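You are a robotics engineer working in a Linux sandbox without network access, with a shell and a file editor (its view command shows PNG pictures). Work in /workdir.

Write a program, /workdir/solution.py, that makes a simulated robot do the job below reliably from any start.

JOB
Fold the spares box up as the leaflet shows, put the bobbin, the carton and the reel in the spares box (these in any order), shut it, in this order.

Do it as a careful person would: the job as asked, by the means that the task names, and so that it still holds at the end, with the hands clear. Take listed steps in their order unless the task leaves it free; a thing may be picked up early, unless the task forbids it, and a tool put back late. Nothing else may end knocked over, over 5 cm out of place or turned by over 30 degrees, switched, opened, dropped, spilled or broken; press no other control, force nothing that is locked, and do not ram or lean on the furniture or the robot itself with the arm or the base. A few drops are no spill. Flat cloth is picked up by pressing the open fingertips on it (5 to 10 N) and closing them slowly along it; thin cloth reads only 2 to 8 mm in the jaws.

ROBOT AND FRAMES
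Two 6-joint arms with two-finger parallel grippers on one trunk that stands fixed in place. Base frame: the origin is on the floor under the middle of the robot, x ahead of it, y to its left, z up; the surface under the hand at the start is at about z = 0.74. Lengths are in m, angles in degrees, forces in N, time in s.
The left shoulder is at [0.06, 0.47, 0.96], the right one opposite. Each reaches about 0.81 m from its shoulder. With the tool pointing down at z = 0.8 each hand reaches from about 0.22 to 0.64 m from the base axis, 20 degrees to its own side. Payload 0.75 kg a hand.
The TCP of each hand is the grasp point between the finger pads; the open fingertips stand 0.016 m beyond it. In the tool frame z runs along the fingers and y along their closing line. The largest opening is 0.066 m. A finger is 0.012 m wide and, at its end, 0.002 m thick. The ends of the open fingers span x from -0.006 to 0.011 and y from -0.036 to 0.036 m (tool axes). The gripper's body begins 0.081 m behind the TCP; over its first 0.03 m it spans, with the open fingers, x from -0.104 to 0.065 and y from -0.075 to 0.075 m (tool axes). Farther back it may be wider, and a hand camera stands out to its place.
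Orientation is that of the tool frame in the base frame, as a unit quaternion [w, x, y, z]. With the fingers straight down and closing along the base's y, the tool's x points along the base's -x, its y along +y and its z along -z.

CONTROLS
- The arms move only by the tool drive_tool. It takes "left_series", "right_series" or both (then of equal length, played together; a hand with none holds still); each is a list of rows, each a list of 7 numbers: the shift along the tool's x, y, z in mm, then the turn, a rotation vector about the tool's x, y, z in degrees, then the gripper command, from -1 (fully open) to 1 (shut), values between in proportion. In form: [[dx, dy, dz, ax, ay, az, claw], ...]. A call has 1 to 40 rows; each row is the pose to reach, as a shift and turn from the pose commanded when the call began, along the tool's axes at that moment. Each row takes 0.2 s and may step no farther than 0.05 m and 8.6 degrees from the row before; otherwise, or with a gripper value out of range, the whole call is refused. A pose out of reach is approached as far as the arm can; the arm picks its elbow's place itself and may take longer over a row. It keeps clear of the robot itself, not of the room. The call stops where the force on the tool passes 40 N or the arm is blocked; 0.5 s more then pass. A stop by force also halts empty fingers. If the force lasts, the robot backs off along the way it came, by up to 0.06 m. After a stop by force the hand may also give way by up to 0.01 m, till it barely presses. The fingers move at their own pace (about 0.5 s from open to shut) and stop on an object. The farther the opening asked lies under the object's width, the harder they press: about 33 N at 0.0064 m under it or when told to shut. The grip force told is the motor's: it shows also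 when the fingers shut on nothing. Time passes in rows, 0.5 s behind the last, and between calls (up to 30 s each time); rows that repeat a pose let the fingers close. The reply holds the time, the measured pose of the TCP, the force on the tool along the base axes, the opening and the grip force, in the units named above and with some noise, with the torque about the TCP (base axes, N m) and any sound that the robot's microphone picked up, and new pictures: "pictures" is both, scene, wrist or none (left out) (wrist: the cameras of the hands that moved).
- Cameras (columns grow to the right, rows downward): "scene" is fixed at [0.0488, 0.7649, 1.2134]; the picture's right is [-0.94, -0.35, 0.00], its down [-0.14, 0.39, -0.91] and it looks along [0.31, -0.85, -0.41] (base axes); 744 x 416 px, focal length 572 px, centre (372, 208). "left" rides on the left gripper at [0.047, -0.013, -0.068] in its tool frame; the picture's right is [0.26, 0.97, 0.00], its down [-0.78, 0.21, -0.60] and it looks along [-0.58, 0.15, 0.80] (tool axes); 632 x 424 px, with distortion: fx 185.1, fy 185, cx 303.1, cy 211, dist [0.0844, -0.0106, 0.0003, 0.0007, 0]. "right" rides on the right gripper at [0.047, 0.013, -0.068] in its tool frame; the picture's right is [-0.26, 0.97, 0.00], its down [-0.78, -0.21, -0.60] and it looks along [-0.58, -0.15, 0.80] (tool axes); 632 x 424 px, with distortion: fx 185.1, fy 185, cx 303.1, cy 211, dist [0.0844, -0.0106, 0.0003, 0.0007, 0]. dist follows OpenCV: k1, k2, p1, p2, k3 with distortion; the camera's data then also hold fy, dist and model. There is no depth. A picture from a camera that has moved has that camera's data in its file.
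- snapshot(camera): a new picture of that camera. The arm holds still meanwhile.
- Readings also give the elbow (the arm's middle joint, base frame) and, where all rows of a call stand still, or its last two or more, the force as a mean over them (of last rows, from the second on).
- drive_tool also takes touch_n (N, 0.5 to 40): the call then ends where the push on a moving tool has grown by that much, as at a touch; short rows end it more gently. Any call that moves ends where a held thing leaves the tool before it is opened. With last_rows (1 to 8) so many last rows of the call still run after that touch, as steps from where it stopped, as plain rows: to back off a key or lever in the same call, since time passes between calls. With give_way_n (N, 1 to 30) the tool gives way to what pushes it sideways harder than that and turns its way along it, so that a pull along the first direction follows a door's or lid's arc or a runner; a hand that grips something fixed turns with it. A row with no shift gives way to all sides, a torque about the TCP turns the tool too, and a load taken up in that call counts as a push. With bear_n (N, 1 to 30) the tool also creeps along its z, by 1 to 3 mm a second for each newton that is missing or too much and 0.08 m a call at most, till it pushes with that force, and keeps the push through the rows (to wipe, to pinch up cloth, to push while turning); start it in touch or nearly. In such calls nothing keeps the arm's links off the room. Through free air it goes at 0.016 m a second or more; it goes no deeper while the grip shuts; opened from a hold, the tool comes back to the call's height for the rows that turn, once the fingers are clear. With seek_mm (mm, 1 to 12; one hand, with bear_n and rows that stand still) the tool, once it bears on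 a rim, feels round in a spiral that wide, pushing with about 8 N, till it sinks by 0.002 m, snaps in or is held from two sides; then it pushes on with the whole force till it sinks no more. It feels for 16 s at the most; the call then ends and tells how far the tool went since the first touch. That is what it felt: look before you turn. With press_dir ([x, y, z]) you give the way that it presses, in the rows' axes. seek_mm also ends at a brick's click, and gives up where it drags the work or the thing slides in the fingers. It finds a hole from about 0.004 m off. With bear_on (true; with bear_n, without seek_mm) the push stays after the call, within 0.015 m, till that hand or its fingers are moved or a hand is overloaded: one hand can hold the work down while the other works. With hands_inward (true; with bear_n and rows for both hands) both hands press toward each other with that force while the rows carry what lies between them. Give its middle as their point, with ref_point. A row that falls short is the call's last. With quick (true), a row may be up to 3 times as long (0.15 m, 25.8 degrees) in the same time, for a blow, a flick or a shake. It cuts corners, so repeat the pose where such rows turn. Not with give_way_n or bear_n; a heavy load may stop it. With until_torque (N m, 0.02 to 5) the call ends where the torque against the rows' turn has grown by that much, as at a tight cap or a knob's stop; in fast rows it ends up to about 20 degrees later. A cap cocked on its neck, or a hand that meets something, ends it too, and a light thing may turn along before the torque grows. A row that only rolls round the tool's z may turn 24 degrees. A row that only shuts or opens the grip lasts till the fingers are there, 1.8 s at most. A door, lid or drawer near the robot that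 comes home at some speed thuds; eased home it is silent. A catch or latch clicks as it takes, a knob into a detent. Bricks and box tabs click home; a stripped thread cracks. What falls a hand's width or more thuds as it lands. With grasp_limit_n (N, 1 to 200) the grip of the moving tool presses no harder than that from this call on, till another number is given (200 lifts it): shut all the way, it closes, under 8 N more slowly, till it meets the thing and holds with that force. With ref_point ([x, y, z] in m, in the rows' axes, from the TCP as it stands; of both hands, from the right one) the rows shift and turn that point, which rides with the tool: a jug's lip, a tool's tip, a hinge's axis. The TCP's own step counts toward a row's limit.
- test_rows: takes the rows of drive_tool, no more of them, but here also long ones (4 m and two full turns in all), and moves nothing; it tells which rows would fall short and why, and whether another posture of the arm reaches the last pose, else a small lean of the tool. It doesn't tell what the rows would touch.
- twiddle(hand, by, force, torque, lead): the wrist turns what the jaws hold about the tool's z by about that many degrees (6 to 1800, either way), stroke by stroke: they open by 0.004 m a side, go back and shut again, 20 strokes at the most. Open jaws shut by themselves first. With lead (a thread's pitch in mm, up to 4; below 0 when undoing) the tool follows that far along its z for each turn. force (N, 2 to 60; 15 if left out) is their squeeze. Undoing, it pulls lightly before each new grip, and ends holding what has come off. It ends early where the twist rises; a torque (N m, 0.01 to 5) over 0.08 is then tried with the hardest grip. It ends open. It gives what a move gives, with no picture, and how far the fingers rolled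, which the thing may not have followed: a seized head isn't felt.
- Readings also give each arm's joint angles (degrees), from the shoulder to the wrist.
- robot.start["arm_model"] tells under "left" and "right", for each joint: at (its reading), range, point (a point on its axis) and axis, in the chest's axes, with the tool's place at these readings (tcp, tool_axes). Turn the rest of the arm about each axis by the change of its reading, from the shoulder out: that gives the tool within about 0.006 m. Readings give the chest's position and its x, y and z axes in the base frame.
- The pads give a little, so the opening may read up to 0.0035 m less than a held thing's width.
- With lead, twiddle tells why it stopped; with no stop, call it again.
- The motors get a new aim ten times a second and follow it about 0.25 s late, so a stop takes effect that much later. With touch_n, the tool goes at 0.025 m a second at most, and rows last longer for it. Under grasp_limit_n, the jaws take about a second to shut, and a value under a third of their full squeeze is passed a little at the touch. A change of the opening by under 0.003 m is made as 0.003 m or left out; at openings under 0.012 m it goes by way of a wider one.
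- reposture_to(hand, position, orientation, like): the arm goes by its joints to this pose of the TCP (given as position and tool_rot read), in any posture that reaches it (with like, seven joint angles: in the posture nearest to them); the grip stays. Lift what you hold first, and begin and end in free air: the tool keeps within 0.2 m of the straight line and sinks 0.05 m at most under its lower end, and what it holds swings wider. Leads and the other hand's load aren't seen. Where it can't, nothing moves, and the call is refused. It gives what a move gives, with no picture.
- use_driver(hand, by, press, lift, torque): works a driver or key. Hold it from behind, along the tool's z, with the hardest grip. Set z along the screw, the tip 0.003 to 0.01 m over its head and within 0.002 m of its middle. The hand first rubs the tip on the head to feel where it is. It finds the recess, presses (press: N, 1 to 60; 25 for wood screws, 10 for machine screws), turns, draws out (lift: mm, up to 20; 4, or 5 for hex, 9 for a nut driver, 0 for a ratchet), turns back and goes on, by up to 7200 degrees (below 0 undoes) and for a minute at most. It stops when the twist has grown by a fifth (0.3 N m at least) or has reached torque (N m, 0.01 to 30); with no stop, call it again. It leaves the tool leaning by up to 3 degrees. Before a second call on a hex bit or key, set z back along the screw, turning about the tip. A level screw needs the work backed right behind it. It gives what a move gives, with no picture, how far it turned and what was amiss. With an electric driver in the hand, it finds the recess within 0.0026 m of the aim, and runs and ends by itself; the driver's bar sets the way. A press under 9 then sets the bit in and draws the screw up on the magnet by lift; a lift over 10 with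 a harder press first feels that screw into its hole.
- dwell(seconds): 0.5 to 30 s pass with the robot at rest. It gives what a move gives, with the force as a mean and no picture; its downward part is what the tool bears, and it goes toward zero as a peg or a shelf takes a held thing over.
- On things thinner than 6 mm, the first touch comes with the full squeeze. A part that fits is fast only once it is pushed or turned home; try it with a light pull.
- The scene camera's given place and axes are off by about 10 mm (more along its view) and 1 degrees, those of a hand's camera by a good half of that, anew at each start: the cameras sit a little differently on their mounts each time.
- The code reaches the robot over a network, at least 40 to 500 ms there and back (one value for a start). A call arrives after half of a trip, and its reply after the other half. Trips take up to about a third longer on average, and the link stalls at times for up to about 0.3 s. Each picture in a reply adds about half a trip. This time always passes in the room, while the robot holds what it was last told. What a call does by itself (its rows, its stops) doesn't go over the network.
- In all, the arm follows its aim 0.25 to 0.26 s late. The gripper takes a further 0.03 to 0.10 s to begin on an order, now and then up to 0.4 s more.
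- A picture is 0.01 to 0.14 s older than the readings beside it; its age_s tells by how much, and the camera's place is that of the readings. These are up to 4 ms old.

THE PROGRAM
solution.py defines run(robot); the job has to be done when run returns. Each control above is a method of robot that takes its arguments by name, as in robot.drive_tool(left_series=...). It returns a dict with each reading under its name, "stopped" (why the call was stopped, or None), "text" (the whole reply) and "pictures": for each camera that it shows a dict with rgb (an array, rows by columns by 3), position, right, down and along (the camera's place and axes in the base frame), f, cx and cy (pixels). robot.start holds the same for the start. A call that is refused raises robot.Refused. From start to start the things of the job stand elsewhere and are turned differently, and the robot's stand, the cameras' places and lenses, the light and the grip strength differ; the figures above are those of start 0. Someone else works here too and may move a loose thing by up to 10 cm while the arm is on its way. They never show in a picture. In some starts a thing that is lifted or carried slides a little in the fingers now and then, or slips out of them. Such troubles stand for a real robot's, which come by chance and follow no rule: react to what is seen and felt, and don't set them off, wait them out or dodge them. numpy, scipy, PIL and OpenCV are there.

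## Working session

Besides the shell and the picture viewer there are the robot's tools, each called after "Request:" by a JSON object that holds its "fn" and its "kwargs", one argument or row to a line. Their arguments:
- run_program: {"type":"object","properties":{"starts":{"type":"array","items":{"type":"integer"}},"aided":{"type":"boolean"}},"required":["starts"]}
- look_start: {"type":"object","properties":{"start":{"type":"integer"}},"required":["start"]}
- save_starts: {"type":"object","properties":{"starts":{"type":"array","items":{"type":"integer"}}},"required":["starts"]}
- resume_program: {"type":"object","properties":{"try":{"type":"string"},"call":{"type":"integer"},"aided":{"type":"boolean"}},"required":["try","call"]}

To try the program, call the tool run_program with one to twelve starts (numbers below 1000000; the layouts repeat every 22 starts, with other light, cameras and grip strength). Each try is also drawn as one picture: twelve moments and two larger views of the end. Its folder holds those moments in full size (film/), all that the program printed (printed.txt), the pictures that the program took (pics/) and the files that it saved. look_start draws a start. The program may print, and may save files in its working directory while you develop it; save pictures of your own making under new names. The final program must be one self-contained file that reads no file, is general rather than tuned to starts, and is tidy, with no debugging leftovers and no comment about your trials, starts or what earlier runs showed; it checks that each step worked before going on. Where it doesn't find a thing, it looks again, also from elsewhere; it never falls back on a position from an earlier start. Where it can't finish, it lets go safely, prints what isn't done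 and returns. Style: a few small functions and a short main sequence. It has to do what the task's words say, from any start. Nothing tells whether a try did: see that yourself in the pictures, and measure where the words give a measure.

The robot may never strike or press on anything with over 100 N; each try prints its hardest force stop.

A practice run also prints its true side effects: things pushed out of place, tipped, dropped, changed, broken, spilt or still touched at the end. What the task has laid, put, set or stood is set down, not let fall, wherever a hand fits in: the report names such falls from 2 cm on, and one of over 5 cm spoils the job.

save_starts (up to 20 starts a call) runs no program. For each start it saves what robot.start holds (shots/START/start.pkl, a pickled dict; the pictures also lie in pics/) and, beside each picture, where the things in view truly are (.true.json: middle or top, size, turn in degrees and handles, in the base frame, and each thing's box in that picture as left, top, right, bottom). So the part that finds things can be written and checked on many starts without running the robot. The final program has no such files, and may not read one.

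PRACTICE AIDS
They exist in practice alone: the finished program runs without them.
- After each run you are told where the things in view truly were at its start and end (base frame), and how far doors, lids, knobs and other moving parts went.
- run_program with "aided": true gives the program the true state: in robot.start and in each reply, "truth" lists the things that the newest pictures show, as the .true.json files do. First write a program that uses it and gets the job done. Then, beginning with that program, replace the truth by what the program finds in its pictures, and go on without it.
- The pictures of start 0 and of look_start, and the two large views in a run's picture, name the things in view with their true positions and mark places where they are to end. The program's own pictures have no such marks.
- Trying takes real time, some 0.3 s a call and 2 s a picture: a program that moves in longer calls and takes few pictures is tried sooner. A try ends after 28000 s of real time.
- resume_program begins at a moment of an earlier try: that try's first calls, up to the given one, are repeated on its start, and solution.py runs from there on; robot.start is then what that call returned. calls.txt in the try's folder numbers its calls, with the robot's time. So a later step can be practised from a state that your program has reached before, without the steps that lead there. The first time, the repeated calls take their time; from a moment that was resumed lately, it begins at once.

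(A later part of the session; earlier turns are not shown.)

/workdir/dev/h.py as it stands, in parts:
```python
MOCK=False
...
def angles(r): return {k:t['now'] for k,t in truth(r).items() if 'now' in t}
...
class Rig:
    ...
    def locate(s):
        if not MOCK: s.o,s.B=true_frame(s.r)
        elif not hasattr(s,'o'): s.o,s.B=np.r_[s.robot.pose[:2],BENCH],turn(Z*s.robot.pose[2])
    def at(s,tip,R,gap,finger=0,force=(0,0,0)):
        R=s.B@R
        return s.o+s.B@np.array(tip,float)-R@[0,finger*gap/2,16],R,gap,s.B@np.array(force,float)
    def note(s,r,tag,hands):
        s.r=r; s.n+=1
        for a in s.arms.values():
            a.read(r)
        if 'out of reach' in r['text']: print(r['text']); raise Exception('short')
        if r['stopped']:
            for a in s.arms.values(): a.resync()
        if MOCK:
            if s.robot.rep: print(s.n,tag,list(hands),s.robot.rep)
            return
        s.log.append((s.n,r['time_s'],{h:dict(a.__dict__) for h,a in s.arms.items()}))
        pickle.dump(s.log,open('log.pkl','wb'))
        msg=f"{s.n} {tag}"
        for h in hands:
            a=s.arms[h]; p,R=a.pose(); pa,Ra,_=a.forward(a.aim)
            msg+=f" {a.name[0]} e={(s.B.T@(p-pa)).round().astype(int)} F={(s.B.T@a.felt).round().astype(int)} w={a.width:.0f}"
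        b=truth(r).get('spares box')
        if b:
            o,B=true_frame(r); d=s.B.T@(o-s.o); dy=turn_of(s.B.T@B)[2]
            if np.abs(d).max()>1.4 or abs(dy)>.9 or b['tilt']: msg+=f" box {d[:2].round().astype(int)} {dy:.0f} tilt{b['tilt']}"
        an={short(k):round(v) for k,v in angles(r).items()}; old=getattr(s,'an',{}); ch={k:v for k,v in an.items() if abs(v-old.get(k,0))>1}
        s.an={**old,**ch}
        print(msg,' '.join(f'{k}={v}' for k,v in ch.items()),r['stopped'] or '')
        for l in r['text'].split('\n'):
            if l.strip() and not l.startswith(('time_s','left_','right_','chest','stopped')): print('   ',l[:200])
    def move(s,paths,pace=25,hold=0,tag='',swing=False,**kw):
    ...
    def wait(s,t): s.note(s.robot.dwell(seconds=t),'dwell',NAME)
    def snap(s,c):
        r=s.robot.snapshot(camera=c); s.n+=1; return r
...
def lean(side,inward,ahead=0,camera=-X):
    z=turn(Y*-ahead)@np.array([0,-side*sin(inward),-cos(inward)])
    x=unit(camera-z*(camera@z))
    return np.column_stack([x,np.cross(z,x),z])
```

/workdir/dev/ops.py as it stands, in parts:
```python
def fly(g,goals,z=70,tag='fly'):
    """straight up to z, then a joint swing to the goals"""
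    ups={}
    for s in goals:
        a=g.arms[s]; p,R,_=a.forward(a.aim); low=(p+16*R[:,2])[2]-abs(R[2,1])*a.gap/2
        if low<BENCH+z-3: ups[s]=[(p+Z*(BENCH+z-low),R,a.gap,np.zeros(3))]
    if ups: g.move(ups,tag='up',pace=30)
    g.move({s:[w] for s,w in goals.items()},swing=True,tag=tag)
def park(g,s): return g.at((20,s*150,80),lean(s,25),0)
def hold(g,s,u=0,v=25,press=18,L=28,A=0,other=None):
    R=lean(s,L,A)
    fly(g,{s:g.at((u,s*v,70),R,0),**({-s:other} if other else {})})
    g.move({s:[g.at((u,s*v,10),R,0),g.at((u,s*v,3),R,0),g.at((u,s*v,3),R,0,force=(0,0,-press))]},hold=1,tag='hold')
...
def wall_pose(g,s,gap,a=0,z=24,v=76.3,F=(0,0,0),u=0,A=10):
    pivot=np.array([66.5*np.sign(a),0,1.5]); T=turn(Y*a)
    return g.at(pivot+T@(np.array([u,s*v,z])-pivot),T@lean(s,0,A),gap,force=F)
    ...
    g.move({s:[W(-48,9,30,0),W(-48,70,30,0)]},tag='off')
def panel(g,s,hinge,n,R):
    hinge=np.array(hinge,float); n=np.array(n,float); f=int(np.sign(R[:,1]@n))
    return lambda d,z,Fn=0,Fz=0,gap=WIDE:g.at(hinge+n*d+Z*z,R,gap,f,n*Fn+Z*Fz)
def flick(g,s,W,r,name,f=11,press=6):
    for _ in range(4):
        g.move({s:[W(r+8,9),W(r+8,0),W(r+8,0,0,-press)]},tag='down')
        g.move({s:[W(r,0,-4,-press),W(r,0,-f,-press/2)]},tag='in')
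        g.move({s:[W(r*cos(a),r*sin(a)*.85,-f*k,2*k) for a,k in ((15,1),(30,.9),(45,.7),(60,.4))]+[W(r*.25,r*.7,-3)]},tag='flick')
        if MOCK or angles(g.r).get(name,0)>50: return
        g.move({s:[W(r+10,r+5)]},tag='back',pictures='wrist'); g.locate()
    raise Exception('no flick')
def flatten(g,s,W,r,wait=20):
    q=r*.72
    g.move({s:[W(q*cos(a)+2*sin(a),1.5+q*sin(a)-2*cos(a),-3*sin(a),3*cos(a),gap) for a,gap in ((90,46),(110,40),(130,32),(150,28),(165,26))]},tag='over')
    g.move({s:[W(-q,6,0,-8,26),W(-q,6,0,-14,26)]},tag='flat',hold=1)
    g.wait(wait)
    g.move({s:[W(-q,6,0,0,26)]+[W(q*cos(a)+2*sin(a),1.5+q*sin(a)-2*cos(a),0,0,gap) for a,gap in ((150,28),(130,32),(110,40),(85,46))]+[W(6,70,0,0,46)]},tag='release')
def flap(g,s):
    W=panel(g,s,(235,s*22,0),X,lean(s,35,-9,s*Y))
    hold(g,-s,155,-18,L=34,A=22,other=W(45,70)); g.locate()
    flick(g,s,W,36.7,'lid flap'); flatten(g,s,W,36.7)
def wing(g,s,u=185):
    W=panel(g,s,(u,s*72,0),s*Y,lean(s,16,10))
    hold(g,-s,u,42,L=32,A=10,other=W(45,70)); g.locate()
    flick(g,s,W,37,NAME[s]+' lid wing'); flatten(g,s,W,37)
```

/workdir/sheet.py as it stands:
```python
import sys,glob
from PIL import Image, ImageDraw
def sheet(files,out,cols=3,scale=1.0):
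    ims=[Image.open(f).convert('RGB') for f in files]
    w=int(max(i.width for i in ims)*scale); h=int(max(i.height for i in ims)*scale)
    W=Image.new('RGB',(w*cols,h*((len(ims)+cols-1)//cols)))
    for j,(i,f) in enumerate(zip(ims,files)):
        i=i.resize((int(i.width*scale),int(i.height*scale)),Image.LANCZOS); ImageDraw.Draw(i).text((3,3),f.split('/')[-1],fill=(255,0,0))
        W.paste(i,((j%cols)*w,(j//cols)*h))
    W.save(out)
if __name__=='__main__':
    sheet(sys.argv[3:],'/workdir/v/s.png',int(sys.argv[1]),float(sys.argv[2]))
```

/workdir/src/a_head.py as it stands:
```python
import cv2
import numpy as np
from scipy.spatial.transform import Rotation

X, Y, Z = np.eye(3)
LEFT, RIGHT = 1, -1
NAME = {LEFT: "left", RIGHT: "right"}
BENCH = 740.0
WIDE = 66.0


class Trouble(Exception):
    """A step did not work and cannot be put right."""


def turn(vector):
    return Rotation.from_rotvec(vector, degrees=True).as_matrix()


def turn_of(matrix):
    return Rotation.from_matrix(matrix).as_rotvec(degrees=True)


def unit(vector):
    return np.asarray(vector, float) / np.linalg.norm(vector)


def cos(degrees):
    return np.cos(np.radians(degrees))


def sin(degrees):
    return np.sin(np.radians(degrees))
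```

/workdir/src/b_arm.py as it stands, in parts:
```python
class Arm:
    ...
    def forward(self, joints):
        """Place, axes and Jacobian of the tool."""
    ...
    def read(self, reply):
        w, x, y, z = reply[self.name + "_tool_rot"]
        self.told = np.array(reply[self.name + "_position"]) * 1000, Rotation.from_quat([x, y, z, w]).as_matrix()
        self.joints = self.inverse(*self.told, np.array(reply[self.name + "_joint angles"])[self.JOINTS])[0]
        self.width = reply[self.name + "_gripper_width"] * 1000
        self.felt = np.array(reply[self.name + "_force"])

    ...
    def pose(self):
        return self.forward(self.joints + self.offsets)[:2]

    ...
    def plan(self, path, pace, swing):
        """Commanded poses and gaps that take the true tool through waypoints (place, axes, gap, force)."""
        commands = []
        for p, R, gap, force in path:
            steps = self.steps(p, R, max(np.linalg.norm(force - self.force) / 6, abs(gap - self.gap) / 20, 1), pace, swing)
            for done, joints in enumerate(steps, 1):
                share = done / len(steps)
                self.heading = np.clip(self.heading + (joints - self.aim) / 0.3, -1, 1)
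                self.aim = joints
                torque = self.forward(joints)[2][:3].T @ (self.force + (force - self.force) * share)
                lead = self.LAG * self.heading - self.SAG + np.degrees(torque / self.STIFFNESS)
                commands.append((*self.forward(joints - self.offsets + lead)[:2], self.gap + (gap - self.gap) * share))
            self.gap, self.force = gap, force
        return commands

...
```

```bash
cd /workdir; sed -i "s/'chest','stopped')/'chest','stopped','left joints','right joints')/" dev/h.py; grep -v "joints allow" runs/025_start20/printed.txt | head -30;  python3 sheet.py 2 1.2 $(ls runs/025_start20/pics/*.png | tail -3) runs/025_start20/film/08*
```

```text
71 fly r e=[2 2 3] F=[-4 -6  0] w=0 LS=90 LBE=79 WT=78 IW=101 RFE=90 FW=90 LFE=90 RS=88 RBE=82 
72 seat r e=[2 0 0] F=[ 1 -1 21] w=0 WT=88 IW=91 
    heard: click, click
73 up r e=[ 1 -1 -1] F=[ 0  0 -3] w=0  
74 fly r e=[-1  1  1] F=[ 5  4 -2] w=0  
75 carry l e=[2 1 1] F=[ 4 -6  0] w=2 box [4 2] 1 tilt0  
76 off l e=[-4 -1 -1] F=[ 0  1 -4] w=30 box [4 2] 1 tilt0  
77 fly l e=[2 0 3] F=[-3  3  2] w=0 r e=[ 0 -2 -1] F=[-11  -6   0] w=66  
78 hold l e=[ 3 -1  4] F=[-7  9 23] w=0  
IK! right [ 33.  68.  42.  38.  63. -70.]
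IK! right [ 33.  68.  42.  38.  63. -70.]
79 down r e=[2 0 2] F=[-16 -11  13] w=64  
80 in r e=[ 1 -1  2] F=[19  5  1] w=66  
81 flick r e=[-9  3 -8] F=[ 9  6 -4] w=66 LF=19 
82 back r e=[-1  0 -2] F=[-10  -5   2] w=66  
IK! right [ 33.  67.  43.  39.  62. -70.]
IK! right [ 33.  67.  43.  39.  62. -70.]
83 down r e=[1 0 2] F=[-16 -12  14] w=64  
84 in r e=[0 0 2] F=[14  1  4] w=66  
85 flick r e=[ 2  0 -2] F=[12  6 -2] w=66 LF=74 
86 over r e=[1 0 0] F=[ 4 -1  4] w=25 LF=169 
87 flat r e=[2 0 2] F=[ 7  1 20] w=24 LF=172 
88 dwell l e=[ 3 -2  3] F=[-6  7 24] w=0 r e=[2 0 2] F=[ 0 -3 19] w=25  
89 release r e=[ 1  0 -6] F=[ 0  0 -3] w=46 LF=104 
90 up l e=[ 0  6 -8] F=[ 0  0 -4] w=0 box [-4  3] 1 tilt0  
91 fly l e=[ 3  2 -1] F=[-1  0 -4] w=0 r e=[-2  0 -4] F=[ 7  6 -2] w=66 box [-4  3] 1 tilt0  
92 hold l e=[4 2 1] F=[-5  6 22] w=0 box [-3  3] 1 tilt0  
93 down r e=[-2  0  0] F=[-2 -2 18] w=66  
94 in r e=[-3  1  1] F=[ -7 -16   6] w=66  
95 flick r e=[  5 -13   1] F=[-13 -23  14] w=66 box [ 4 -4] 2 tilt0 RLW=48 
```

View /workdir/v/s.png

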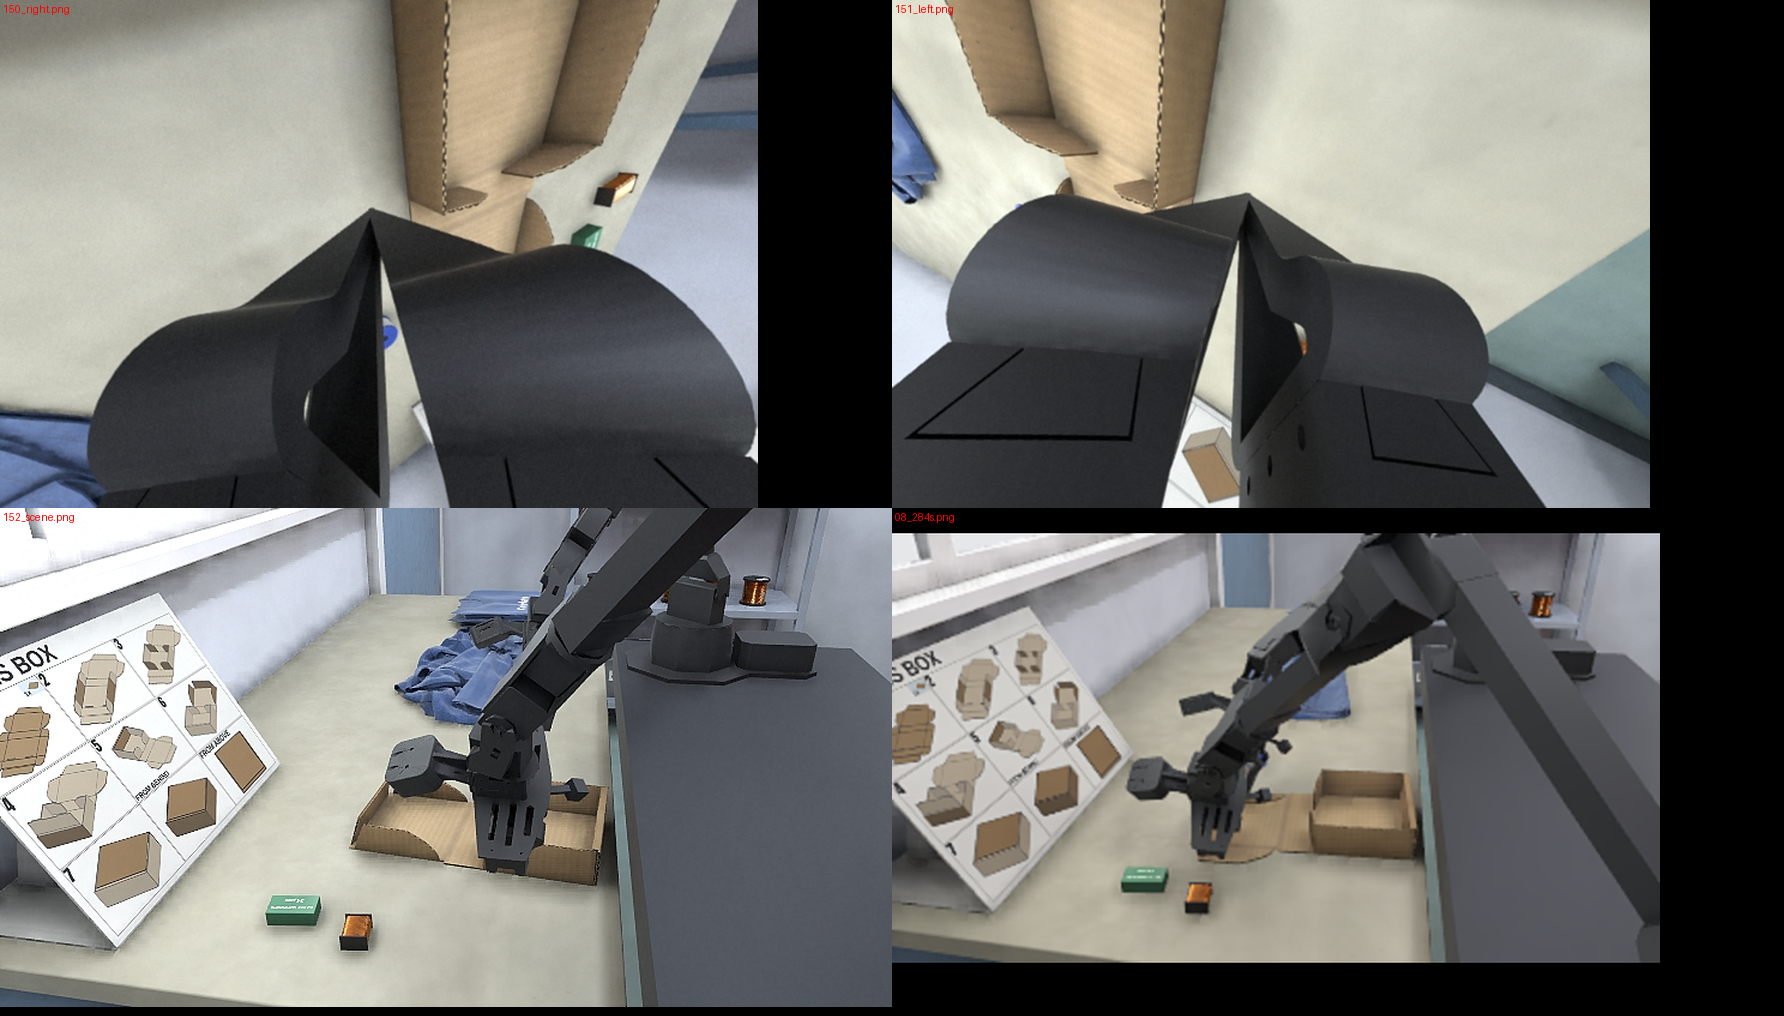

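```bash
cd /workdir && python3 - <<'E'
s=open('dev/ops.py').read()
a=s.index("def panel(")
s=s[:a]+'''def panel(g,s,hinge,n,R):
    hinge=np.array(hinge,float); n=np.array(n,float); f=int(np.sign(R[:,1]@n))
    return lambda d,z,Fn=0,Fz=0,gap=WIDE:g.at(hinge+n*d+Z*z,R,gap,f,n*Fn+Z*Fz)
def flick(g,s,W,r,name,f=11,press=6):
    for _ in range(3):
        g.move({s:[W(r+8,9),W(r+8,0),W(r+8,0,0,-press)]},tag='down')
        g.move({s:[W(r,0,-4,-press),W(r,0,-f,-press/2)]},tag='in')
        g.move({s:[W(r*cos(a),r*sin(a),-f*k*cos(a),-f*k*sin(a)*.5+2) for a,k in ((15,1),(30,1),(45,.8),(55,.5))]},tag='flick')
        g.move({s:[W(r+10,r*.8)]},tag='back',pictures='wrist'); g.locate()
        if MOCK or angles(g.r).get(name,0)>9: break
    else: raise Exception('no flick')
    g.move({s:[W(r+8,8),W(r+6,2),W(r-2,2,-4)]+[W(r*cos(a),r*sin(a)*.78,-5*k,2*k) for a,k in ((20,1),(35,1),(50,1),(65,.8))]+[W(r*.2,r*.7,-3)]},tag='lift')
def flatten(g,s,W,r,wait):
    q=r*.72
    g.move({s:[W(q*cos(a)+2*sin(a),1.5+q*sin(a)-2*cos(a),-3*sin(a),3*cos(a),gap) for a,gap in ((90,46),(110,40),(130,32),(150,28),(165,26))]},tag='over')
    g.move({s:[W(-q,6,0,-6,26),W(-q,6,0,-10,26)]},tag='flat',hold=1)
    g.wait(wait)
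    g.move({s:[W(-q,6,0,0,26)]+[W(q*cos(a)+2*sin(a),1.5+q*sin(a)-2*cos(a),0,0,gap) for a,gap in ((150,28),(130,32),(110,40),(85,46))]+[W(6,70,0,0,46)]},tag='release')
def flap(g,s):
    W=panel(g,s,(235,s*22,0),X,lean(s,35,-7,s*Y))
    hold(g,-s,155,-18,L=36,A=18,other=W(45,70)); g.locate()
    flick(g,s,W,36.7,'lid flap'); flatten(g,s,W,36.7,15)
def wing(g,s,u=182):
    W=panel(g,s,(u,s*72,0),s*Y,lean(s,16,10))
    hold(g,-s,u,14,L=24,A=10,other=W(45,70)); g.locate()
    flick(g,s,W,37,NAME[s]+' lid wing'); flatten(g,s,panel(g,s,(u,s*72,0),s*Y,lean(s,34,10)),37,3)
def grab_wall(g,s):
    def W(gap,a=0,z=25,v=76.3,F=(0,0,0)):
        pivot=np.array([66.5,0,1.5]); T=turn(Y*a)
        return g.at(pivot+T@(np.array([-15,s*v,z])-pivot),T@lean(s,0,10,X),gap,force=F)
    return W
def hook(g,s,a,b=0,gap=WIDE,F=(0,0,0),back=0):
    R=lean(s,28,-5,s*Y)
    if b: tip=np.array([66.6-106*sin(b)+2*cos(b),s*12,47+106*cos(b)+2*sin(b)])
    else: tip=np.array([66.6+170*cos(a)-1,s*12,1.5+170*sin(a)-19])
    return g.at(tip+X*back,R,gap,int(np.sign(R[0,1])),F)
def raise_lid(g,s,o):
    W=grab_wall(g,-s)
    fly(g,{s:park(g,s)}); fly(g,{-s:park(g,-s)},z=90); g.locate(); fly(g,{-s:W(44,0,80)})
    g.move({-s:[W(44),W(0)]},hold=1,tag='grip')
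    g.move({-s:[W(0,a) for a in np.linspace(0,50,9)[1:]]},hold=2,tag='tilt')
    g.move({-s:[W(0,a) for a in np.linspace(50,0,9)[1:]]+[W(0,F=(0,0,-5))]},tag='level'); g.locate()
    p,R,gap,F=hook(g,s,17,back=14)
    fly(g,{s:(p+Z*90,R,gap,F)})
    g.move({s:[hook(g,s,17,back=14)]+[hook(g,s,a) for a in range(17,50,8)]},pace=15,tag='hook')
    g.move({s:[hook(g,s,a) for a in range(58,91,8)]+[hook(g,s,90,back=-4)]},pace=15,tag='hook')
    g.wait(10)
    p,R,gap,F=hook(g,s,42,back=8)
    g.move({s:[hook(g,s,a) for a in range(82,41,-8)]+[(p,R,gap,F),(p+Z*80,R,gap,F)]},tag='unhook')
    fly(g,{s:park(g,s)})
    g.o,g.B=o,np.eye(3)
    g.move({-s:[W(0)]},pace=12,hold=1,tag='carry')
    g.move({-s:[W(30),W(30,z=80)]},tag='off'); g.locate()
    fly(g,{-s:park(g,-s)})
def shut(g,s):
    R=lean(-s,28,25)
    p,Rh,gap,F=hook(g,s,42,back=10)
    fly(g,{-s:g.at((-64,-s*45,80),R,0),s:(p+Z*80,Rh,gap,F)})
    g.move({-s:[g.at((-64,-s*45,52),R,0),g.at((-64,-s*45,48),R,0,force=(0,0,-14))]},hold=1,tag='pin')
    g.move({s:[hook(g,s,42,back=10)]+[hook(g,s,a) for a in range(42,91,8)]},pace=15,tag='hook')
    for bs in ((10,20,30,40),(50,60),(66,72),(78,84)):
        g.move({s:[hook(g,s,90,b,WIDE if b<45 else 30) for b in bs]},pace=10,tag='shut',pictures='both')
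    g.move({s:[hook(g,s,90,90,30),hook(g,s,90,90,30,(0,0,-12))]},pace=10,tag='press',hold=4,pictures='both')
    p,R,gap,F=hook(g,s,90,90,30)
    g.move({s:[(p+Z*k,R,gap,F) for k in (0,10,20,90)]},pace=10,tag='off',pictures='both')
    g.wait(5)
    fly(g,{s:park(g,s) for s in NAME})
'''
open('dev/ops.py','w').write(s)
E
cat > dev/e11.py <<'E'
RESUME='024_start20'
def run(robot):
    g=Rig(robot); s=RIGHT
    W=lambda *a,**k:wall_pose(g,*a,u=35,A=0,**k)
    if MOCK: fly(g,{-s:W(-s,0),s:park(g,s)})
    R=lean(s,20)
    fly(g,{s:g.at((-62,s*20,75),R,0)})
    g.move({s:[g.at((-62,s*20,52),R,0),g.at((-62,s*20,48),R,0,force=(0,0,-14))]},hold=2,tag='seat')
    fly(g,{s:park(g,s)})
    g.o,g.B=np.array([262,-10,BENCH]),np.eye(3)
    g.move({-s:[W(-s,0,z=25)]},pace=12,hold=1,tag='carry')
    g.move({-s:[W(-s,30),W(-s,30,z=70)]},tag='off'); g.locate()
    flap(g,s)
    for k in (RIGHT,LEFT): wing(g,k)
    raise_lid(g,s,np.array([335,0,BENCH]))
    shut(g,s)
    g.snap('right'); g.snap('left'); g.snap('scene')
E
./mk src/a_head.py src/b_arm.py dev/h.py dev/ops.py dev/e11.py; python3 dev/mock.py "[(368,30,0)]"
```

```text
== (368, 30, 0)
14 lift [-1]  hh=14
15 over [-1]  hh=19
16 flat [-1]  hh=17
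18 release [-1]  hh=17
24 flick [-1]  hh=14
26 lift [-1]  hh=3
27 over [-1]  hh=13 dq=18
36 flick [1]  hh=14
38 lift [1]  hh=3
39 over [1]  hh=13 dq=17
IK! posture right [ 38.  58.  25.  25.  84. -51.]
60 fly [1, -1]  IK-1:12 reach=602 q5=11
61 pin [1]  trunk=7 q5=10 roll=168
62 hook [-1]  reach=598
70 up [1]  trunk=9 q5=10 roll=161
time 178
```

```bash
cd /workdir && python3 - <<'E'
s=open('dev/ops.py').read()
s=s.replace("Fz=0,gap=WIDE:g.at(hinge","Fz=0,gap=46:g.at(hinge").replace("R=lean(-s,28,25)","R=lean(-s,22,12)").replace("R=lean(s,28,-5,s*Y)","R=lean(s,33,0 if not b else -5,s*Y)")
s=s.replace("((90,46),(110,40)","((80,46),(90,44),(110,40)")
open('dev/ops.py','w').write(s)
E
sed -i 's/\[335,0,BENCH\]/[320,-10,BENCH]/' dev/e11.py; ./mk src/a_head.py src/b_arm.py dev/h.py dev/ops.py dev/e11.py; python3 dev/mock.py "[(368,30,0)]"
```

```text
== (368, 30, 0)
15 over [-1]  hh=19
16 flat [-1]  hh=17
18 release [-1]  hh=17
26 lift [-1]  hh=18
27 over [-1]  dq=17
38 lift [1]  hh=18
39 over [1]  dq=17
time 179
```

Request:
{"fn": "resume_program", "kwargs": {
  "try": "024_start20",
  "call": 70,
  "aided": true
}}

```text
start 20: the program crashed; ended at 264 s after 36 calls; force stops 0; side effects: spares lid is still touched; picture: runs/026_start20/film.png
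truly, at the start (base frame, m): spares box middle [0.359, 0.026, 0.741], turned -101.0 degrees; bobbin middle [0.453, 0.191, 0.749], turned -82.0 degrees; spares box inside top [0.361, 0.025, 0.743], turned -101.0 degrees; carton middle [0.53, 0.168, 0.748], turned 8.0 degrees; reel middle [0.463, -0.172, 0.749], turned -161.0 degrees; spares box left side middle [0.378, 0.123, 0.741], turned to -0.0 degrees (shut 90.0, open 0.0); spares box left front ear middle [0.288, 0.14, 0.741], turned to -0.0 degrees (shut 90.0, open 0.0); spares box left back ear middle [0.465, 0.106, 0.741], turned to 0.0 degrees (shut 90.0, open 0.0); spares box right side middle [0.341, -0.072, 0.741], turned to -0.0 degrees (shut 90.0, open 0.0); spares box front wall middle [0.272, 0.042, 0.741], turned to -0.0 degrees (shut 90.0, open 0.0); spares box right back ear middle [0.428, -0.088, 0.741], turned to 0.0 degrees (shut 90.0, open 0.0); spares box back wall middle [0.447, 0.009, 0.741], turned to -0.0 degrees (shut 90.0, open 0.0); spares box right front ear middle [0.251, -0.055, 0.741], turned to -0.0 degrees (shut 90.0, open 0.0); spares box wall top middle [0.246, 0.047, 0.741], turned to -0.0 degrees (shut 90.0, open 0.0); spares box left lid wing middle [0.549, 0.08, 0.741], turned to 0.0 degrees (shut 90.0, open 0.0); spares box inner wall middle [0.221, 0.052, 0.741], turned to 0.0 degrees (shut 90.0, open 0.0)
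truly, at the end (base frame, m): spares box middle [0.263, -0.008, 0.742], turned -90.0 degrees; bobbin middle [0.453, 0.191, 0.749], turned -82.0 degrees; spares box inside top [0.265, -0.008, 0.743], turned -90.0 degrees; carton middle [0.53, 0.168, 0.748], turned 8.0 degrees; reel middle [0.463, -0.172, 0.749], turned -161.0 degrees; spares box lid middle [0.437, -0.007, 0.741], turned to 0.1 degrees (shut 90.0, open 0.0); spares box lid flap middle [0.494, -0.006, 0.759], turned to 103.5 degrees (shut 90.0, open 0.0); spares box right lid wing middle [0.44, -0.095, 0.741], turned to 0.1 degrees (shut 90.0, open 0.0); spares box left lid wing middle [0.439, 0.082, 0.742], turned to 0.6 degrees (shut 90.0, open 0.0); spares box back wall middle [0.353, -0.007, 0.741], turned to -0.1 degrees (shut 90.0, open 0.0); spares box left back ear middle [0.331, 0.044, 0.764], turned to 78.8 degrees (shut 90.0, open 0.0); spares box right back ear middle [0.331, -0.059, 0.764], turned to 81.7 degrees (shut 90.0, open 0.0); spares box right side middle [0.264, -0.085, 0.764], turned to 89.0 degrees (shut 90.0, open 0.0); spares box left side middle [0.263, 0.069, 0.764], turned to 90.3 degrees (shut 90.0, open 0.0); spares box inner wall middle [0.204, -0.008, 0.765], turned to 91.1 degrees (shut 90.0, open 0.0); spares box wall top middle [0.2, -0.008, 0.787], turned to 88.0 degrees (shut 90.0, open 0.0)
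truly, parts that move: spares box left side turns from 90 (shut) to 0 (open) degrees: -0 at the start, -0 to 90.5 on the way, 90.3 at the end; spares box left front ear turns from 90 (shut) to 0 (open) degrees: -0 at the start, -0 to -0 on the way, -0 at the end; spares box left back ear turns from 90 (shut) to 0 (open) degrees: 0 at the start, 0 to 78.9 on the way, 78.8 at the end; spares box right side turns from 90 (shut) to 0 (open) degrees: -0 at the start, -0 to 89.1 on the way, 89 at the end; spares box front wall turns from 90 (shut) to 0 (open) degrees: -0 at the start, -0 to 90.6 on the way, 89.3 at the end; spares box right back ear turns from 90 (shut) to 0 (open) degrees: 0 at the start, 0 to 81.8 on the way, 81.7 at the end; spares box back wall turns from 90 (shut) to 0 (open) degrees: -0 at the start, -0.1 to 0.1 on the way, -0.1 at the end; spares box right front ear turns from 90 (shut) to 0 (open) degrees: -0 at the start, -0 to 90.6 on the way, 89.6 at the end
seat r e=[2 0 0] F=[ 1 -1 21] w=0 WT=88 IW=91 
    heard: click, click
73 up r e=[ 1 -1 -1] F=[ 0  0 -3] w=0  
74 fly r e=[-2  0  1] F=[ 5  4 -2] w=0  
75 carry l e=[ 2 -2  1] F=[ 3 -5 -2] w=2 box [ 4 -1] 1 tilt0  
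76 off l e=[-4 -1 -1] F=[ 0  1 -4] w=30 box [ 4 -1] 1 tilt0  
77 fly l e=[2 0 0] F=[-4  4  3] w=0 r e=[ 0 -2  0] F=[-10  -6   1] w=46  
78 hold l e=[ 4 -1  3] F=[-5  4 25] w=0 box [ 1 -2] -0 tilt0  
79 down r e=[0 0 2] F=[-12 -10  14] w=45  
80 in r e=[0 0 2] F=[ 5 -4  4] w=47  
81 flick r e=[ -9   4 -10] F=[10  6 -3] w=46 box [-2  1] -1 tilt0 LF=7 
82 back r e=[-2  0 -2] F=[-11  -5   2] w=46 box [-2  1] -1 tilt0  
83 down r e=[0 1 2] F=[ 1  0 12] w=46  
84 in r e=[0 0 2] F=[16  2  3] w=47  
85 flick r e=[ 3  0 -3] F=[14  6 -2] w=47 LF=52 
86 back r e=[-2 -1 -2] F=[-10  -6   2] w=46 LF=22 
87 lift r e=[-1  0 -2] F=[12  5 -2] w=47 LF=80 
88 over r e=[ 1  0 -1] F=[ 3 -1  4] w=26 LF=171 
89 flat r e=[2 0 2] F=[ 1 -4 17] w=25  
90 dwell l e=[ 3 -3  3] F=[-5  5 22] w=0 r e=[2 0 2] F=[ 2 -2 16] w=25  
91 release r e=[ 1 -2 -3] F=[ 0 -1 -5] w=46 LF=104 
92 up l e=[ -1   6 -10] F=[-1  1 -3] w=0 box [-3  4] 1 tilt0  
93 fly l e=[1 0 0] F=[-5  5  1] w=0 r e=[-2  0 -2] F=[ 6  5 -2] w=46 box [-3  4] 1 tilt0  
94 hold l e=[0 1 2] F=[ 0  2 25] w=0 box [-2  4] 1 tilt0  
95 down r e=[-4  1  1] F=[-3 -4 12] w=47  
96 in r e=[-3  2  1] F=[ -7 -14   6] w=48  
97 flick r e=[-3  4  1] F=[-1 -2 -3] w=46  
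98 back r e=[-2  0 -2] F=[ 5  6 -2] w=46  
99 down r e=[-4 -2  0] F=[-6 -5 16] w=47  
100 in r e=[-3  2  1] F=[ -8 -16   7] w=48  
101 flick r e=[-3  3  0] F=[-1 -2 -3] w=46  
102 back r e=[-2  0 -4] F=[ 5  5 -3] w=46  
103 down r e=[-2  0  0] F=[-12 -12  18] w=47  
104 in r e=[-2  2  1] F=[ -9 -17   9] w=48  
105 flick r e=[-4  4 -2] F=[-1 -1 -4] w=46  
106 back r e=[-3 -1 -2] F=[ 6  5 -2] w=46  
Traceback (most recent call last):
  File "solution.py", line 396, in run
    for k in (RIGHT,LEFT): wing(g,k)
                           ~~~~^^^^^
  File "solution.py", line 341, in wing
    flick(g,s,W,37,NAME[s]+' lid wing'); flatten(g,s,panel(g,s,(u,s*72,0),s*Y,lean(s,34,10)),37,3)
    ~~~~~^^^^^^^^^^^^^^^^^^^^^^^^^^^^^^
  File "solution.py", line 326, in flick
    else: raise Exception('no flick')
          ^^^^^^^^^^^^^^^^^^^^^^^^^^^
Exception: no flick
```

```bash
cd /workdir && python3 - <<'E'
s=open('dev/ops.py').read()
s=s.replace("g.move({s:[W(r*cos(a),r*sin(a),-f*k*cos(a),-f*k*sin(a)*.5+2) for a,k in ((15,1),(30,1),(45,.8),(55,.5))]},tag='flick')","g.move({s:[W(r*cos(a),r*sin(a)*.85,-f*k,2*k) for a,k in ((15,1.15),(30,1),(45,.6))]},tag='flick')")
s=s.replace("def flick(g,s,W,r,name,f=11,press=6):\n    for _ in range(3):","def flick(g,s,W,r,name,press=6):\n    for f in (13,16,10,18):")
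open('dev/ops.py','w').write(s)
E
./mk src/a_head.py src/b_arm.py dev/h.py dev/ops.py dev/e11.py
```

```text
(no output)
```

Request:
{"fn": "resume_program", "kwargs": {
  "try": "024_start20",
  "call": 70,
  "aided": true
}}

```text
start 20: the program crashed; ended at 276 s after 42 calls; force stops 0; side effects: spares lid is still touched; picture: runs/027_start20/film.png
truly, at the start (base frame, m): spares box middle [0.359, 0.026, 0.741], turned -101.0 degrees; bobbin middle [0.453, 0.191, 0.749], turned -82.0 degrees; spares box inside top [0.361, 0.025, 0.743], turned -101.0 degrees; carton middle [0.53, 0.168, 0.748], turned 8.0 degrees; reel middle [0.463, -0.172, 0.749], turned -161.0 degrees; spares box left side middle [0.378, 0.123, 0.741], turned to -0.0 degrees (shut 90.0, open 0.0); spares box left front ear middle [0.288, 0.14, 0.741], turned to -0.0 degrees (shut 90.0, open 0.0); spares box left back ear middle [0.465, 0.106, 0.741], turned to 0.0 degrees (shut 90.0, open 0.0); spares box right side middle [0.341, -0.072, 0.741], turned to -0.0 degrees (shut 90.0, open 0.0); spares box front wall middle [0.272, 0.042, 0.741], turned to -0.0 degrees (shut 90.0, open 0.0); spares box right back ear middle [0.428, -0.088, 0.741], turned to 0.0 degrees (shut 90.0, open 0.0); spares box back wall middle [0.447, 0.009, 0.741], turned to -0.0 degrees (shut 90.0, open 0.0); spares box right front ear middle [0.251, -0.055, 0.741], turned to -0.0 degrees (shut 90.0, open 0.0); spares box wall top middle [0.246, 0.047, 0.741], turned to -0.0 degrees (shut 90.0, open 0.0); spares box left lid wing middle [0.549, 0.08, 0.741], turned to 0.0 degrees (shut 90.0, open 0.0); spares box inner wall middle [0.221, 0.052, 0.741], turned to 0.0 degrees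 (shut 90.0, open 0.0)
truly, at the end (base frame, m): spares box middle [0.265, -0.011, 0.742], turned -89.0 degrees; bobbin middle [0.453, 0.191, 0.749], turned -82.0 degrees; spares box inside top [0.267, -0.011, 0.743], turned -89.0 degrees; carton middle [0.53, 0.168, 0.748], turned 8.0 degrees; reel middle [0.463, -0.172, 0.749], turned -161.0 degrees; spares box lid middle [0.438, -0.008, 0.741], turned to 0.1 degrees (shut 90.0, open 0.0); spares box lid flap middle [0.495, -0.007, 0.759], turned to 103.5 degrees (shut 90.0, open 0.0); spares box left lid wing middle [0.44, 0.081, 0.742], turned to 0.6 degrees (shut 90.0, open 0.0); spares box right lid wing middle [0.442, -0.077, 0.758], turned to 100.9 degrees (shut 90.0, open 0.0); spares box back wall middle [0.354, -0.009, 0.741], turned to -0.1 degrees (shut 90.0, open 0.0); spares box left back ear middle [0.332, 0.042, 0.764], turned to 78.8 degrees (shut 90.0, open 0.0); spares box right back ear middle [0.333, -0.061, 0.764], turned to 81.7 degrees (shut 90.0, open 0.0); spares box right side middle [0.266, -0.088, 0.764], turned to 89.0 degrees (shut 90.0, open 0.0); spares box left side middle [0.264, 0.066, 0.764], turned to 90.3 degrees (shut 90.0, open 0.0); spares box inner wall middle [0.205, -0.012, 0.765], turned to 92.0 degrees (shut 90.0, open 0.0); spares box wall top middle [0.202, -0.012, 0.787], turned to 87.0 degrees (shut 90.0, open 0.0)
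truly, parts that move: spares box left side turns from 90 (shut) to 0 (open) degrees: -0 at the start, -0 to 90.5 on the way, 90.3 at the end; spares box left front ear turns from 90 (shut) to 0 (open) degrees: -0 at the start, -0 to -0 on the way, -0 at the end; spares box left back ear turns from 90 (shut) to 0 (open) degrees: 0 at the start, 0 to 78.9 on the way, 78.8 at the end; spares box right side turns from 90 (shut) to 0 (open) degrees: -0 at the start, -0 to 89.1 on the way, 89 at the end; spares box front wall turns from 90 (shut) to 0 (open) degrees: -0 at the start, -0 to 90.6 on the way, 89.3 at the end; spares box right back ear turns from 90 (shut) to 0 (open) degrees: 0 at the start, 0 to 81.8 on the way, 81.7 at the end; spares box back wall turns from 90 (shut) to 0 (open) degrees: -0 at the start, -0.1 to 0.1 on the way, -0.1 at the end; spares box right front ear turns from 90 (shut) to 0 (open) degrees: -0 at the start, -0 to 90.7 on the way, 89.6 at the end
 box [-3  2] 1 tilt0  
89 fly l e=[3 0 0] F=[-5  6  1] w=0 r e=[-1 -1 -2] F=[ 8  5 -2] w=46 box [-3  2] 1 tilt0  
90 hold l e=[2 1 2] F=[-2  4 26] w=0 box [-2  1] 1 tilt0  
91 down r e=[-3  0  0] F=[ 1 -1 16] w=46  
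92 in r e=[-4  2  1] F=[ -7 -16   6] w=48  
93 flick r e=[-5 11  6] F=[ 0  0 -3] w=46  
94 back r e=[-1  1 -2] F=[ 6  5 -2] w=46  
95 down r e=[-2  0  0] F=[-1 -1 13] w=46  
96 in r e=[-3  3  1] F=[ -3 -14   4] w=48  
97 flick r e=[-6 13  7] F=[-1 -1 -4] w=46 RLW=4 
98 back r e=[-2  0 -1] F=[ 5  6 -3] w=46  
99 down r e=[-2 -1  1] F=[-2 -3 13] w=46  
100 in r e=[-3  3  1] F=[ -5 -13   8] w=48  
101 flick r e=[-3 -4 -7] F=[-2 -9 -5] w=48 RLW=27 
102 back r e=[-1  0 -4] F=[ 6  5 -2] w=46 RLW=9 
103 down r e=[-2  0  0] F=[-8 -7 17] w=47  
104 in r e=[-2  4  1] F=[ -2 -16   6] w=48  
105 flick r e=[-3  8  4] F=[ 2 -5 -5] w=47 RLW=57 
106 back r e=[-4 -1 -2] F=[ 6  5 -3] w=46 RLW=26 
107 lift r e=[1 0 1] F=[ -6 -10   2] w=47 RLW=73 
108 over r e=[1 3 1] F=[-4 -4  5] w=25 RLW=162 
109 flat r e=[0 3 0] F=[-4 -5 14] w=26 RLW=172 
110 dwell l e=[2 1 2] F=[-3  5 25] w=0 r e=[0 3 0] F=[-4 -4 15] w=26  
111 release r e=[-2 -1 -2] F=[ 0  1 -4] w=46 RLW=101 
Traceback (most recent call last):
  File "solution.py", line 396, in run
    for k in (RIGHT,LEFT): wing(g,k)
                           ~~~~^^^^^
  File "solution.py", line 340, in wing
    hold(g,-s,u,14,L=24,A=10,other=W(45,70)); g.locate()
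    ~~~~^^^^^^^^^^^^^^^^^^^^^^^^^^^^^^^^^^^^
  File "solution.py", line 237, in hold
    fly(g,{s:g.at((u,s*v,70),R,0),**({-s:other} if other else {})})
    ~~~^^^^^^^^^^^^^^^^^^^^^^^^^^^^^^^^^^^^^^^^^^^^^^^^^^^^^^^^^^^^
  File "solution.py", line 232, in fly
    if ups: g.move(ups,tag='up',pace=30)
            ~~~~~~^^^^^^^^^^^^^^^^^^^^^^
  File "solution.py", line 211, in move
    s.note(s.robot.drive_tool(**{NAME[h]+'_series':s.arms[h].rows(v[i:i+40]) for h,v in plans.items()},**kw),tag,paths)
           ~~~~~~~~~~~~~~~~~~^^^^^^^^^^^^^^^^^^^^^^^^^^^^^^^^^^^^^^^^^^^^^^^^^^^^^^^^^^^^^^^^^^^^^^^^^^^^^^^
Refused: row 1 steps farther than a row can; nothing moved
```

```bash
cd /workdir && head -20 runs/027_start20/printed.txt; python3 - <<'E'
s=open('src/b_arm.py').read()
s=s.replace('''                commands.append((*self.forward(joints - self.offsets + lead)[:2], self.gap + (gap - self.gap) * share))
''','''                place, axes, _ = self.forward(joints - self.offsets + lead)
                before = commands[-1] if commands else self.command
                shift, angle = place - before[0], turn_of(before[1].T @ axes)
                parts = int(max(np.linalg.norm(shift) / 49, np.linalg.norm(angle) / 8.5)) + 1
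                for part in np.arange(1, parts + 1) / parts:
                    commands.append((before[0] + shift * part, before[1] @ turn(angle * part), self.gap + (gap - self.gap) * share))
''')
open('src/b_arm.py','w').write(s)
E
cat > dev/e12.py <<'E'
RESUME=''
def run(robot):
    g=Rig(robot); s=RIGHT
    hold(g,-s,0,25,other=g.at((0,s*129,60),lean(s,30),WIDE,s),press=24)
    for L,A,gap in ((5,0,66),(16,0,66),(16,10,46),(28,0,66),(42,0,66),(54,0,66)):
        W=panel(g,s,(0,s*76.3,0),s*Y,lean(s,L,A)); r=45
        for f in (7,12,18):
            g.locate()
            g.move({s:[W(r+8,9,0,0,gap),W(r+8,0,0,0,gap),W(r+8,0,0,-6,gap),W(r,0,-4,-6,gap),W(r,0,-f,-3,gap)]},tag=f'L{L} f{f} in')
            g.move({s:[W(r,6,-f,2,gap)]},tag='    rise')
            print('        angle',angles(g.r)['right side'],'tip z',round((g.arms[s].pose()[0]+g.arms[s].pose()[1]@[0,np.sign(g.arms[s].pose()[1][1,1])*s*gap/2,16])[2]-BENCH,1))
            g.move({s:[W(r+8,9,0,0,gap)]},tag='')
E
./mk src/a_head.py src/b_arm.py dev/h.py dev/ops.py dev/e12.py
```

```text
71 fly r e=[2 2 3] F=[-3 -4  1] w=0 LS=90 LBE=79 WT=78 IW=101 RFE=90 FW=90 RS=88 RBE=82 
72 seat r e=[2 0 0] F=[ 1  0 19] w=0 WT=86 IW=93 
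    heard: click, click
73 up r e=[ 1 -1 -1] F=[ 0  0 -3] w=0  
74 fly r e=[-2  0  1] F=[ 5  4 -2] w=0  
75 carry l e=[ 3 -1  1] F=[ 4 -6 -1] w=2 box [4 0] 1 tilt0  
76 off l e=[-4 -2 -1] F=[ 0  1 -4] w=30 box [4 0] 1 tilt0  
77 fly l e=[3 1 0] F=[-4  5  2] w=0 r e=[ 0 -1  0] F=[-10  -6   1] w=46  
78 hold l e=[ 4 -1  3] F=[-7  7 22] w=0  
IK! right [ 33.  67.  43.  38.  61. -72.]
IK! right [ 33.  67.  43.  38.  61. -72.]
79 down r e=[2 1 2] F=[-16 -11  14] w=45  
80 in r e=[0 0 2] F=[11 -2  4] w=48  
81 flick r e=[ 4 -2  2] F=[18  3 -1] w=48 LF=35 
82 back r e=[-2 -1 -3] F=[-11  -6   2] w=46 LF=12 
83 lift r e=[ 1 -1 -1] F=[11  5 -2] w=47 LF=77 
84 over r e=[ 1 -1  2] F=[4 0 4] w=25 LF=164 
85 flat r e=[ 2 -1  2] F=[ 1 -4 16] w=25 LF=172 
86 dwell l e=[ 4 -2  3] F=[-6  7 24] w=0 r e=[ 2 -1  2] F=[ 0 -5 18] w=25  
87 release r e=[-1  0 -1] F=[-1  0 -3] w=46 LF=104 
```

Request:
{"fn": "run_program", "kwargs": {
  "starts": [20],
  "aided": true
}}

```text
start 20: the program ran to its end; ended at 79 s after 56 calls; force stops 2, the hardest at 40 N; side effects: none; picture: runs/028_start20/film.png
truly, at the start (base frame, m): spares box middle [0.359, 0.026, 0.741], turned -101.0 degrees; bobbin middle [0.453, 0.191, 0.749], turned -82.0 degrees; spares box inside top [0.361, 0.025, 0.743], turned -101.0 degrees; carton middle [0.53, 0.168, 0.748], turned 8.0 degrees; reel middle [0.463, -0.172, 0.749], turned -161.0 degrees; spares box left side middle [0.378, 0.123, 0.741], turned to -0.0 degrees (shut 90.0, open 0.0); spares box left front ear middle [0.288, 0.14, 0.741], turned to -0.0 degrees (shut 90.0, open 0.0); spares box left back ear middle [0.465, 0.106, 0.741], turned to 0.0 degrees (shut 90.0, open 0.0); spares box right side middle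 [0.341, -0.072, 0.741], turned to -0.0 degrees (shut 90.0, open 0.0); spares box front wall middle [0.272, 0.042, 0.741], turned to -0.0 degrees (shut 90.0, open 0.0); spares box right back ear middle [0.428, -0.088, 0.741], turned to 0.0 degrees (shut 90.0, open 0.0); spares box back wall middle [0.447, 0.009, 0.741], turned to -0.0 degrees (shut 90.0, open 0.0); spares box right front ear middle [0.251, -0.055, 0.741], turned to -0.0 degrees (shut 90.0, open 0.0); spares box wall top middle [0.246, 0.047, 0.741], turned to -0.0 degrees (shut 90.0, open 0.0); spares box left lid wing middle [0.549, 0.08, 0.741], turned to 0.0 degrees (shut 90.0, open 0.0); spares box inner wall middle [0.221, 0.052, 0.741], turned to 0.0 degrees (shut 90.0, open 0.0)
truly, at the end (base frame, m): spares box middle [0.361, 0.024, 0.741], turned -101.0 degrees; bobbin middle [0.453, 0.191, 0.749], turned -82.0 degrees; spares box inside top [0.363, 0.024, 0.743], turned -101.0 degrees; carton middle [0.53, 0.168, 0.748], turned 8.0 degrees; reel middle [0.463, -0.172, 0.749], turned -161.0 degrees; spares box right side middle [0.343, -0.073, 0.742], turned to 0.8 degrees (shut 90.0, open 0.0); spares box left side middle [0.38, 0.122, 0.742], turned to 0.1 degrees (shut 90.0, open 0.0); spares box front wall middle [0.274, 0.041, 0.742], turned to 0.0 degrees (shut 90.0, open 0.0); spares box back wall middle [0.449, 0.008, 0.742], turned to 0.1 degrees (shut 90.0, open 0.0); spares box right back ear middle [0.43, -0.089, 0.742], turned to 0.1 degrees (shut 90.0, open 0.0); spares box right front ear middle [0.253, -0.056, 0.742], turned to 0.0 degrees (shut 90.0, open 0.0); spares box left back ear middle [0.467, 0.105, 0.742], turned to 0.1 degrees (shut 90.0, open 0.0); spares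 box left front ear middle [0.289, 0.139, 0.742], turned to 0.0 degrees (shut 90.0, open 0.0); spares box wall top middle [0.248, 0.046, 0.742], turned to -0.0 degrees (shut 90.0, open 0.0); spares box inner wall middle [0.223, 0.05, 0.742], turned to -0.0 degrees (shut 90.0, open 0.0); spares box lid middle [0.532, -0.007, 0.742], turned to -0.1 degrees (shut 90.0, open 0.0)
truly, parts that move: spares box left side turns from 90 (shut) to 0 (open) degrees: -0 at the start, -0 to 0.1 on the way, 0.1 at the end; spares box left front ear turns from 90 (shut) to 0 (open) degrees: -0 at the start, -0 to -0 on the way, 0 at the end; spares box left back ear turns from 90 (shut) to 0 (open) degrees: 0 at the start, 0 to 0.1 on the way, 0.1 at the end; spares box right side turns from 90 (shut) to 0 (open) degrees: -0 at the start, -0 to 6.1 on the way, 0.8 at the end; spares box front wall turns from 90 (shut) to 0 (open) degrees: -0 at the start, -0 to -0 on the way, 0 at the end; spares box right back ear turns from 90 (shut) to 0 (open) degrees: 0 at the start, 0 to 0.1 on the way, 0.1 at the end; spares box back wall turns from 90 (shut) to 0 (open) degrees: -0 at the start, -0 to 0.1 on the way, 0.1 at the end; spares box right front ear turns from 90 (shut) to 0 (open) degrees: -0 at the start, -0 to -0 on the way, 0 at the end
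4.0 tip z 4.5
23  r e=[-2  0 -2] F=[ 2  5 -2] w=46 RS=1 
24 L16 f12 in r e=[0 2 2] F=[ -3 -15   4] w=48  
25     rise r e=[ 0  3 -2] F=[  0 -13  -6] w=48 RS=4 
        angle 4.0 tip z 4.4
26  r e=[-1  1  0] F=[ 1  6 -4] w=46 RS=1 
27 L16 f18 in r e=[-1  3  2] F=[ -1 -17   3] w=48  
28     rise r e=[-1  3 -3] F=[  1 -13  -5] w=49  
        angle 1.9 tip z 3.3
29  r e=[-1  1  0] F=[ 3  6 -3] w=46  
30 L28 f7 in r e=[-1  1  0] F=[ -4 -16   7] w=66  
31     rise r e=[ 0  1 -3] F=[  1 -10  -5] w=66 RS=4 
        angle 4.4 tip z 3.5
32  r e=[-3  1  0] F=[ 3  5 -4] w=66 RS=1 
33 L28 f12 in r e=[-2  1  0] F=[ -4 -17   4] w=66  
34     rise r e=[-1  1 -2] F=[ 0 -9 -7] w=66 RS=6 
        angle 6.1 tip z 4.3
35  r e=[-1  0  1] F=[ 3  5 -3] w=66 RS=0 
36 L28 f18 in r e=[-2  1  0] F=[ -3 -22   7] w=66  
37     rise r e=[-2  1 -4] F=[  4 -16  -6] w=66 RS=2 
        angle 2.5 tip z 2.1
38  r e=[-3  0  0] F=[ 3  4 -4] w=66 RS=0 
39 L42 f7 in r e=[0 0 0] F=[ -3 -12   5] w=66  
40     rise r e=[ 0  0 -3] F=[  2 -10  -5] w=66 RS=3 
        angle 3.3 tip z 3.6
41  r e=[0 0 2] F=[ 2  5 -4] w=66 RS=0 
42 L42 f12 in r e=[0 0 0] F=[ -6 -21  12] w=66  
43     rise r e=[0 0 0] F=[  1 -10  -6] w=66 RS=6 
        angle 6.0 tip z 6.2
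44  r e=[ 1 -2  1] F=[ 2  5 -4] w=66 RS=0 
45 L42 f18 in r e=[0 0 0] F=[ -3 -24   7] w=66  
46     rise r e=[ 0  0 -3] F=[  0 -19  -4] w=66 RS=5 
        angle 4.7 tip z 3.4
47  r e=[0 0 1] F=[ 2  5 -4] w=66 RS=1 
48 L54 f7 in r e=[ 3  0 -1] F=[ -4 -22  18] w=66  
49     rise r e=[ 2  0 -3] F=[ 2 -9 -6] w=66 RS=5 
        angle 5.1 tip z 3.0
50  r e=[-1  1  0] F=[ 2  4 -5] w=66 RS=1 
51 L54 f12 in r e=[0 0 0] F=[ 1  3 -1] w=66  stopped in row 6 (right hand): the force on the tool passed its limit at 40 N (the readings are from after the stop); the commanded pose is now the measured one
    stops so far: 1, the hardest at 40 N
52     rise r e=[-3  7  8] F=[ 0  0 -4] w=66  
    stops so far: 1, the hardest at 40 N
        angle 0.8 tip z 13.9
53  r e=[-1 -3 -1] F=[ 3  5 -4] w=66  
    stops so far: 1, the hardest at 40 N
54 L54 f18 in r e=[0 0 0] F=[-2 -3  4] w=65  stopped in row 6 (right hand): the force on the tool passed its limit at 40 N (the readings are from after the stop); the commanded pose is now the measured one
    stops so far: 2, the hardest at 40 N
55     rise r e=[-5 12 11] F=[-1 -2 -4] w=66  
    stops so far: 2, the hardest at 40 N
        angle 0.8 tip z 17.0
56  r e=[-1 -1  0] F=[ 2  4 -4] w=66  
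    stops so far: 2, the hardest at 40 N
```

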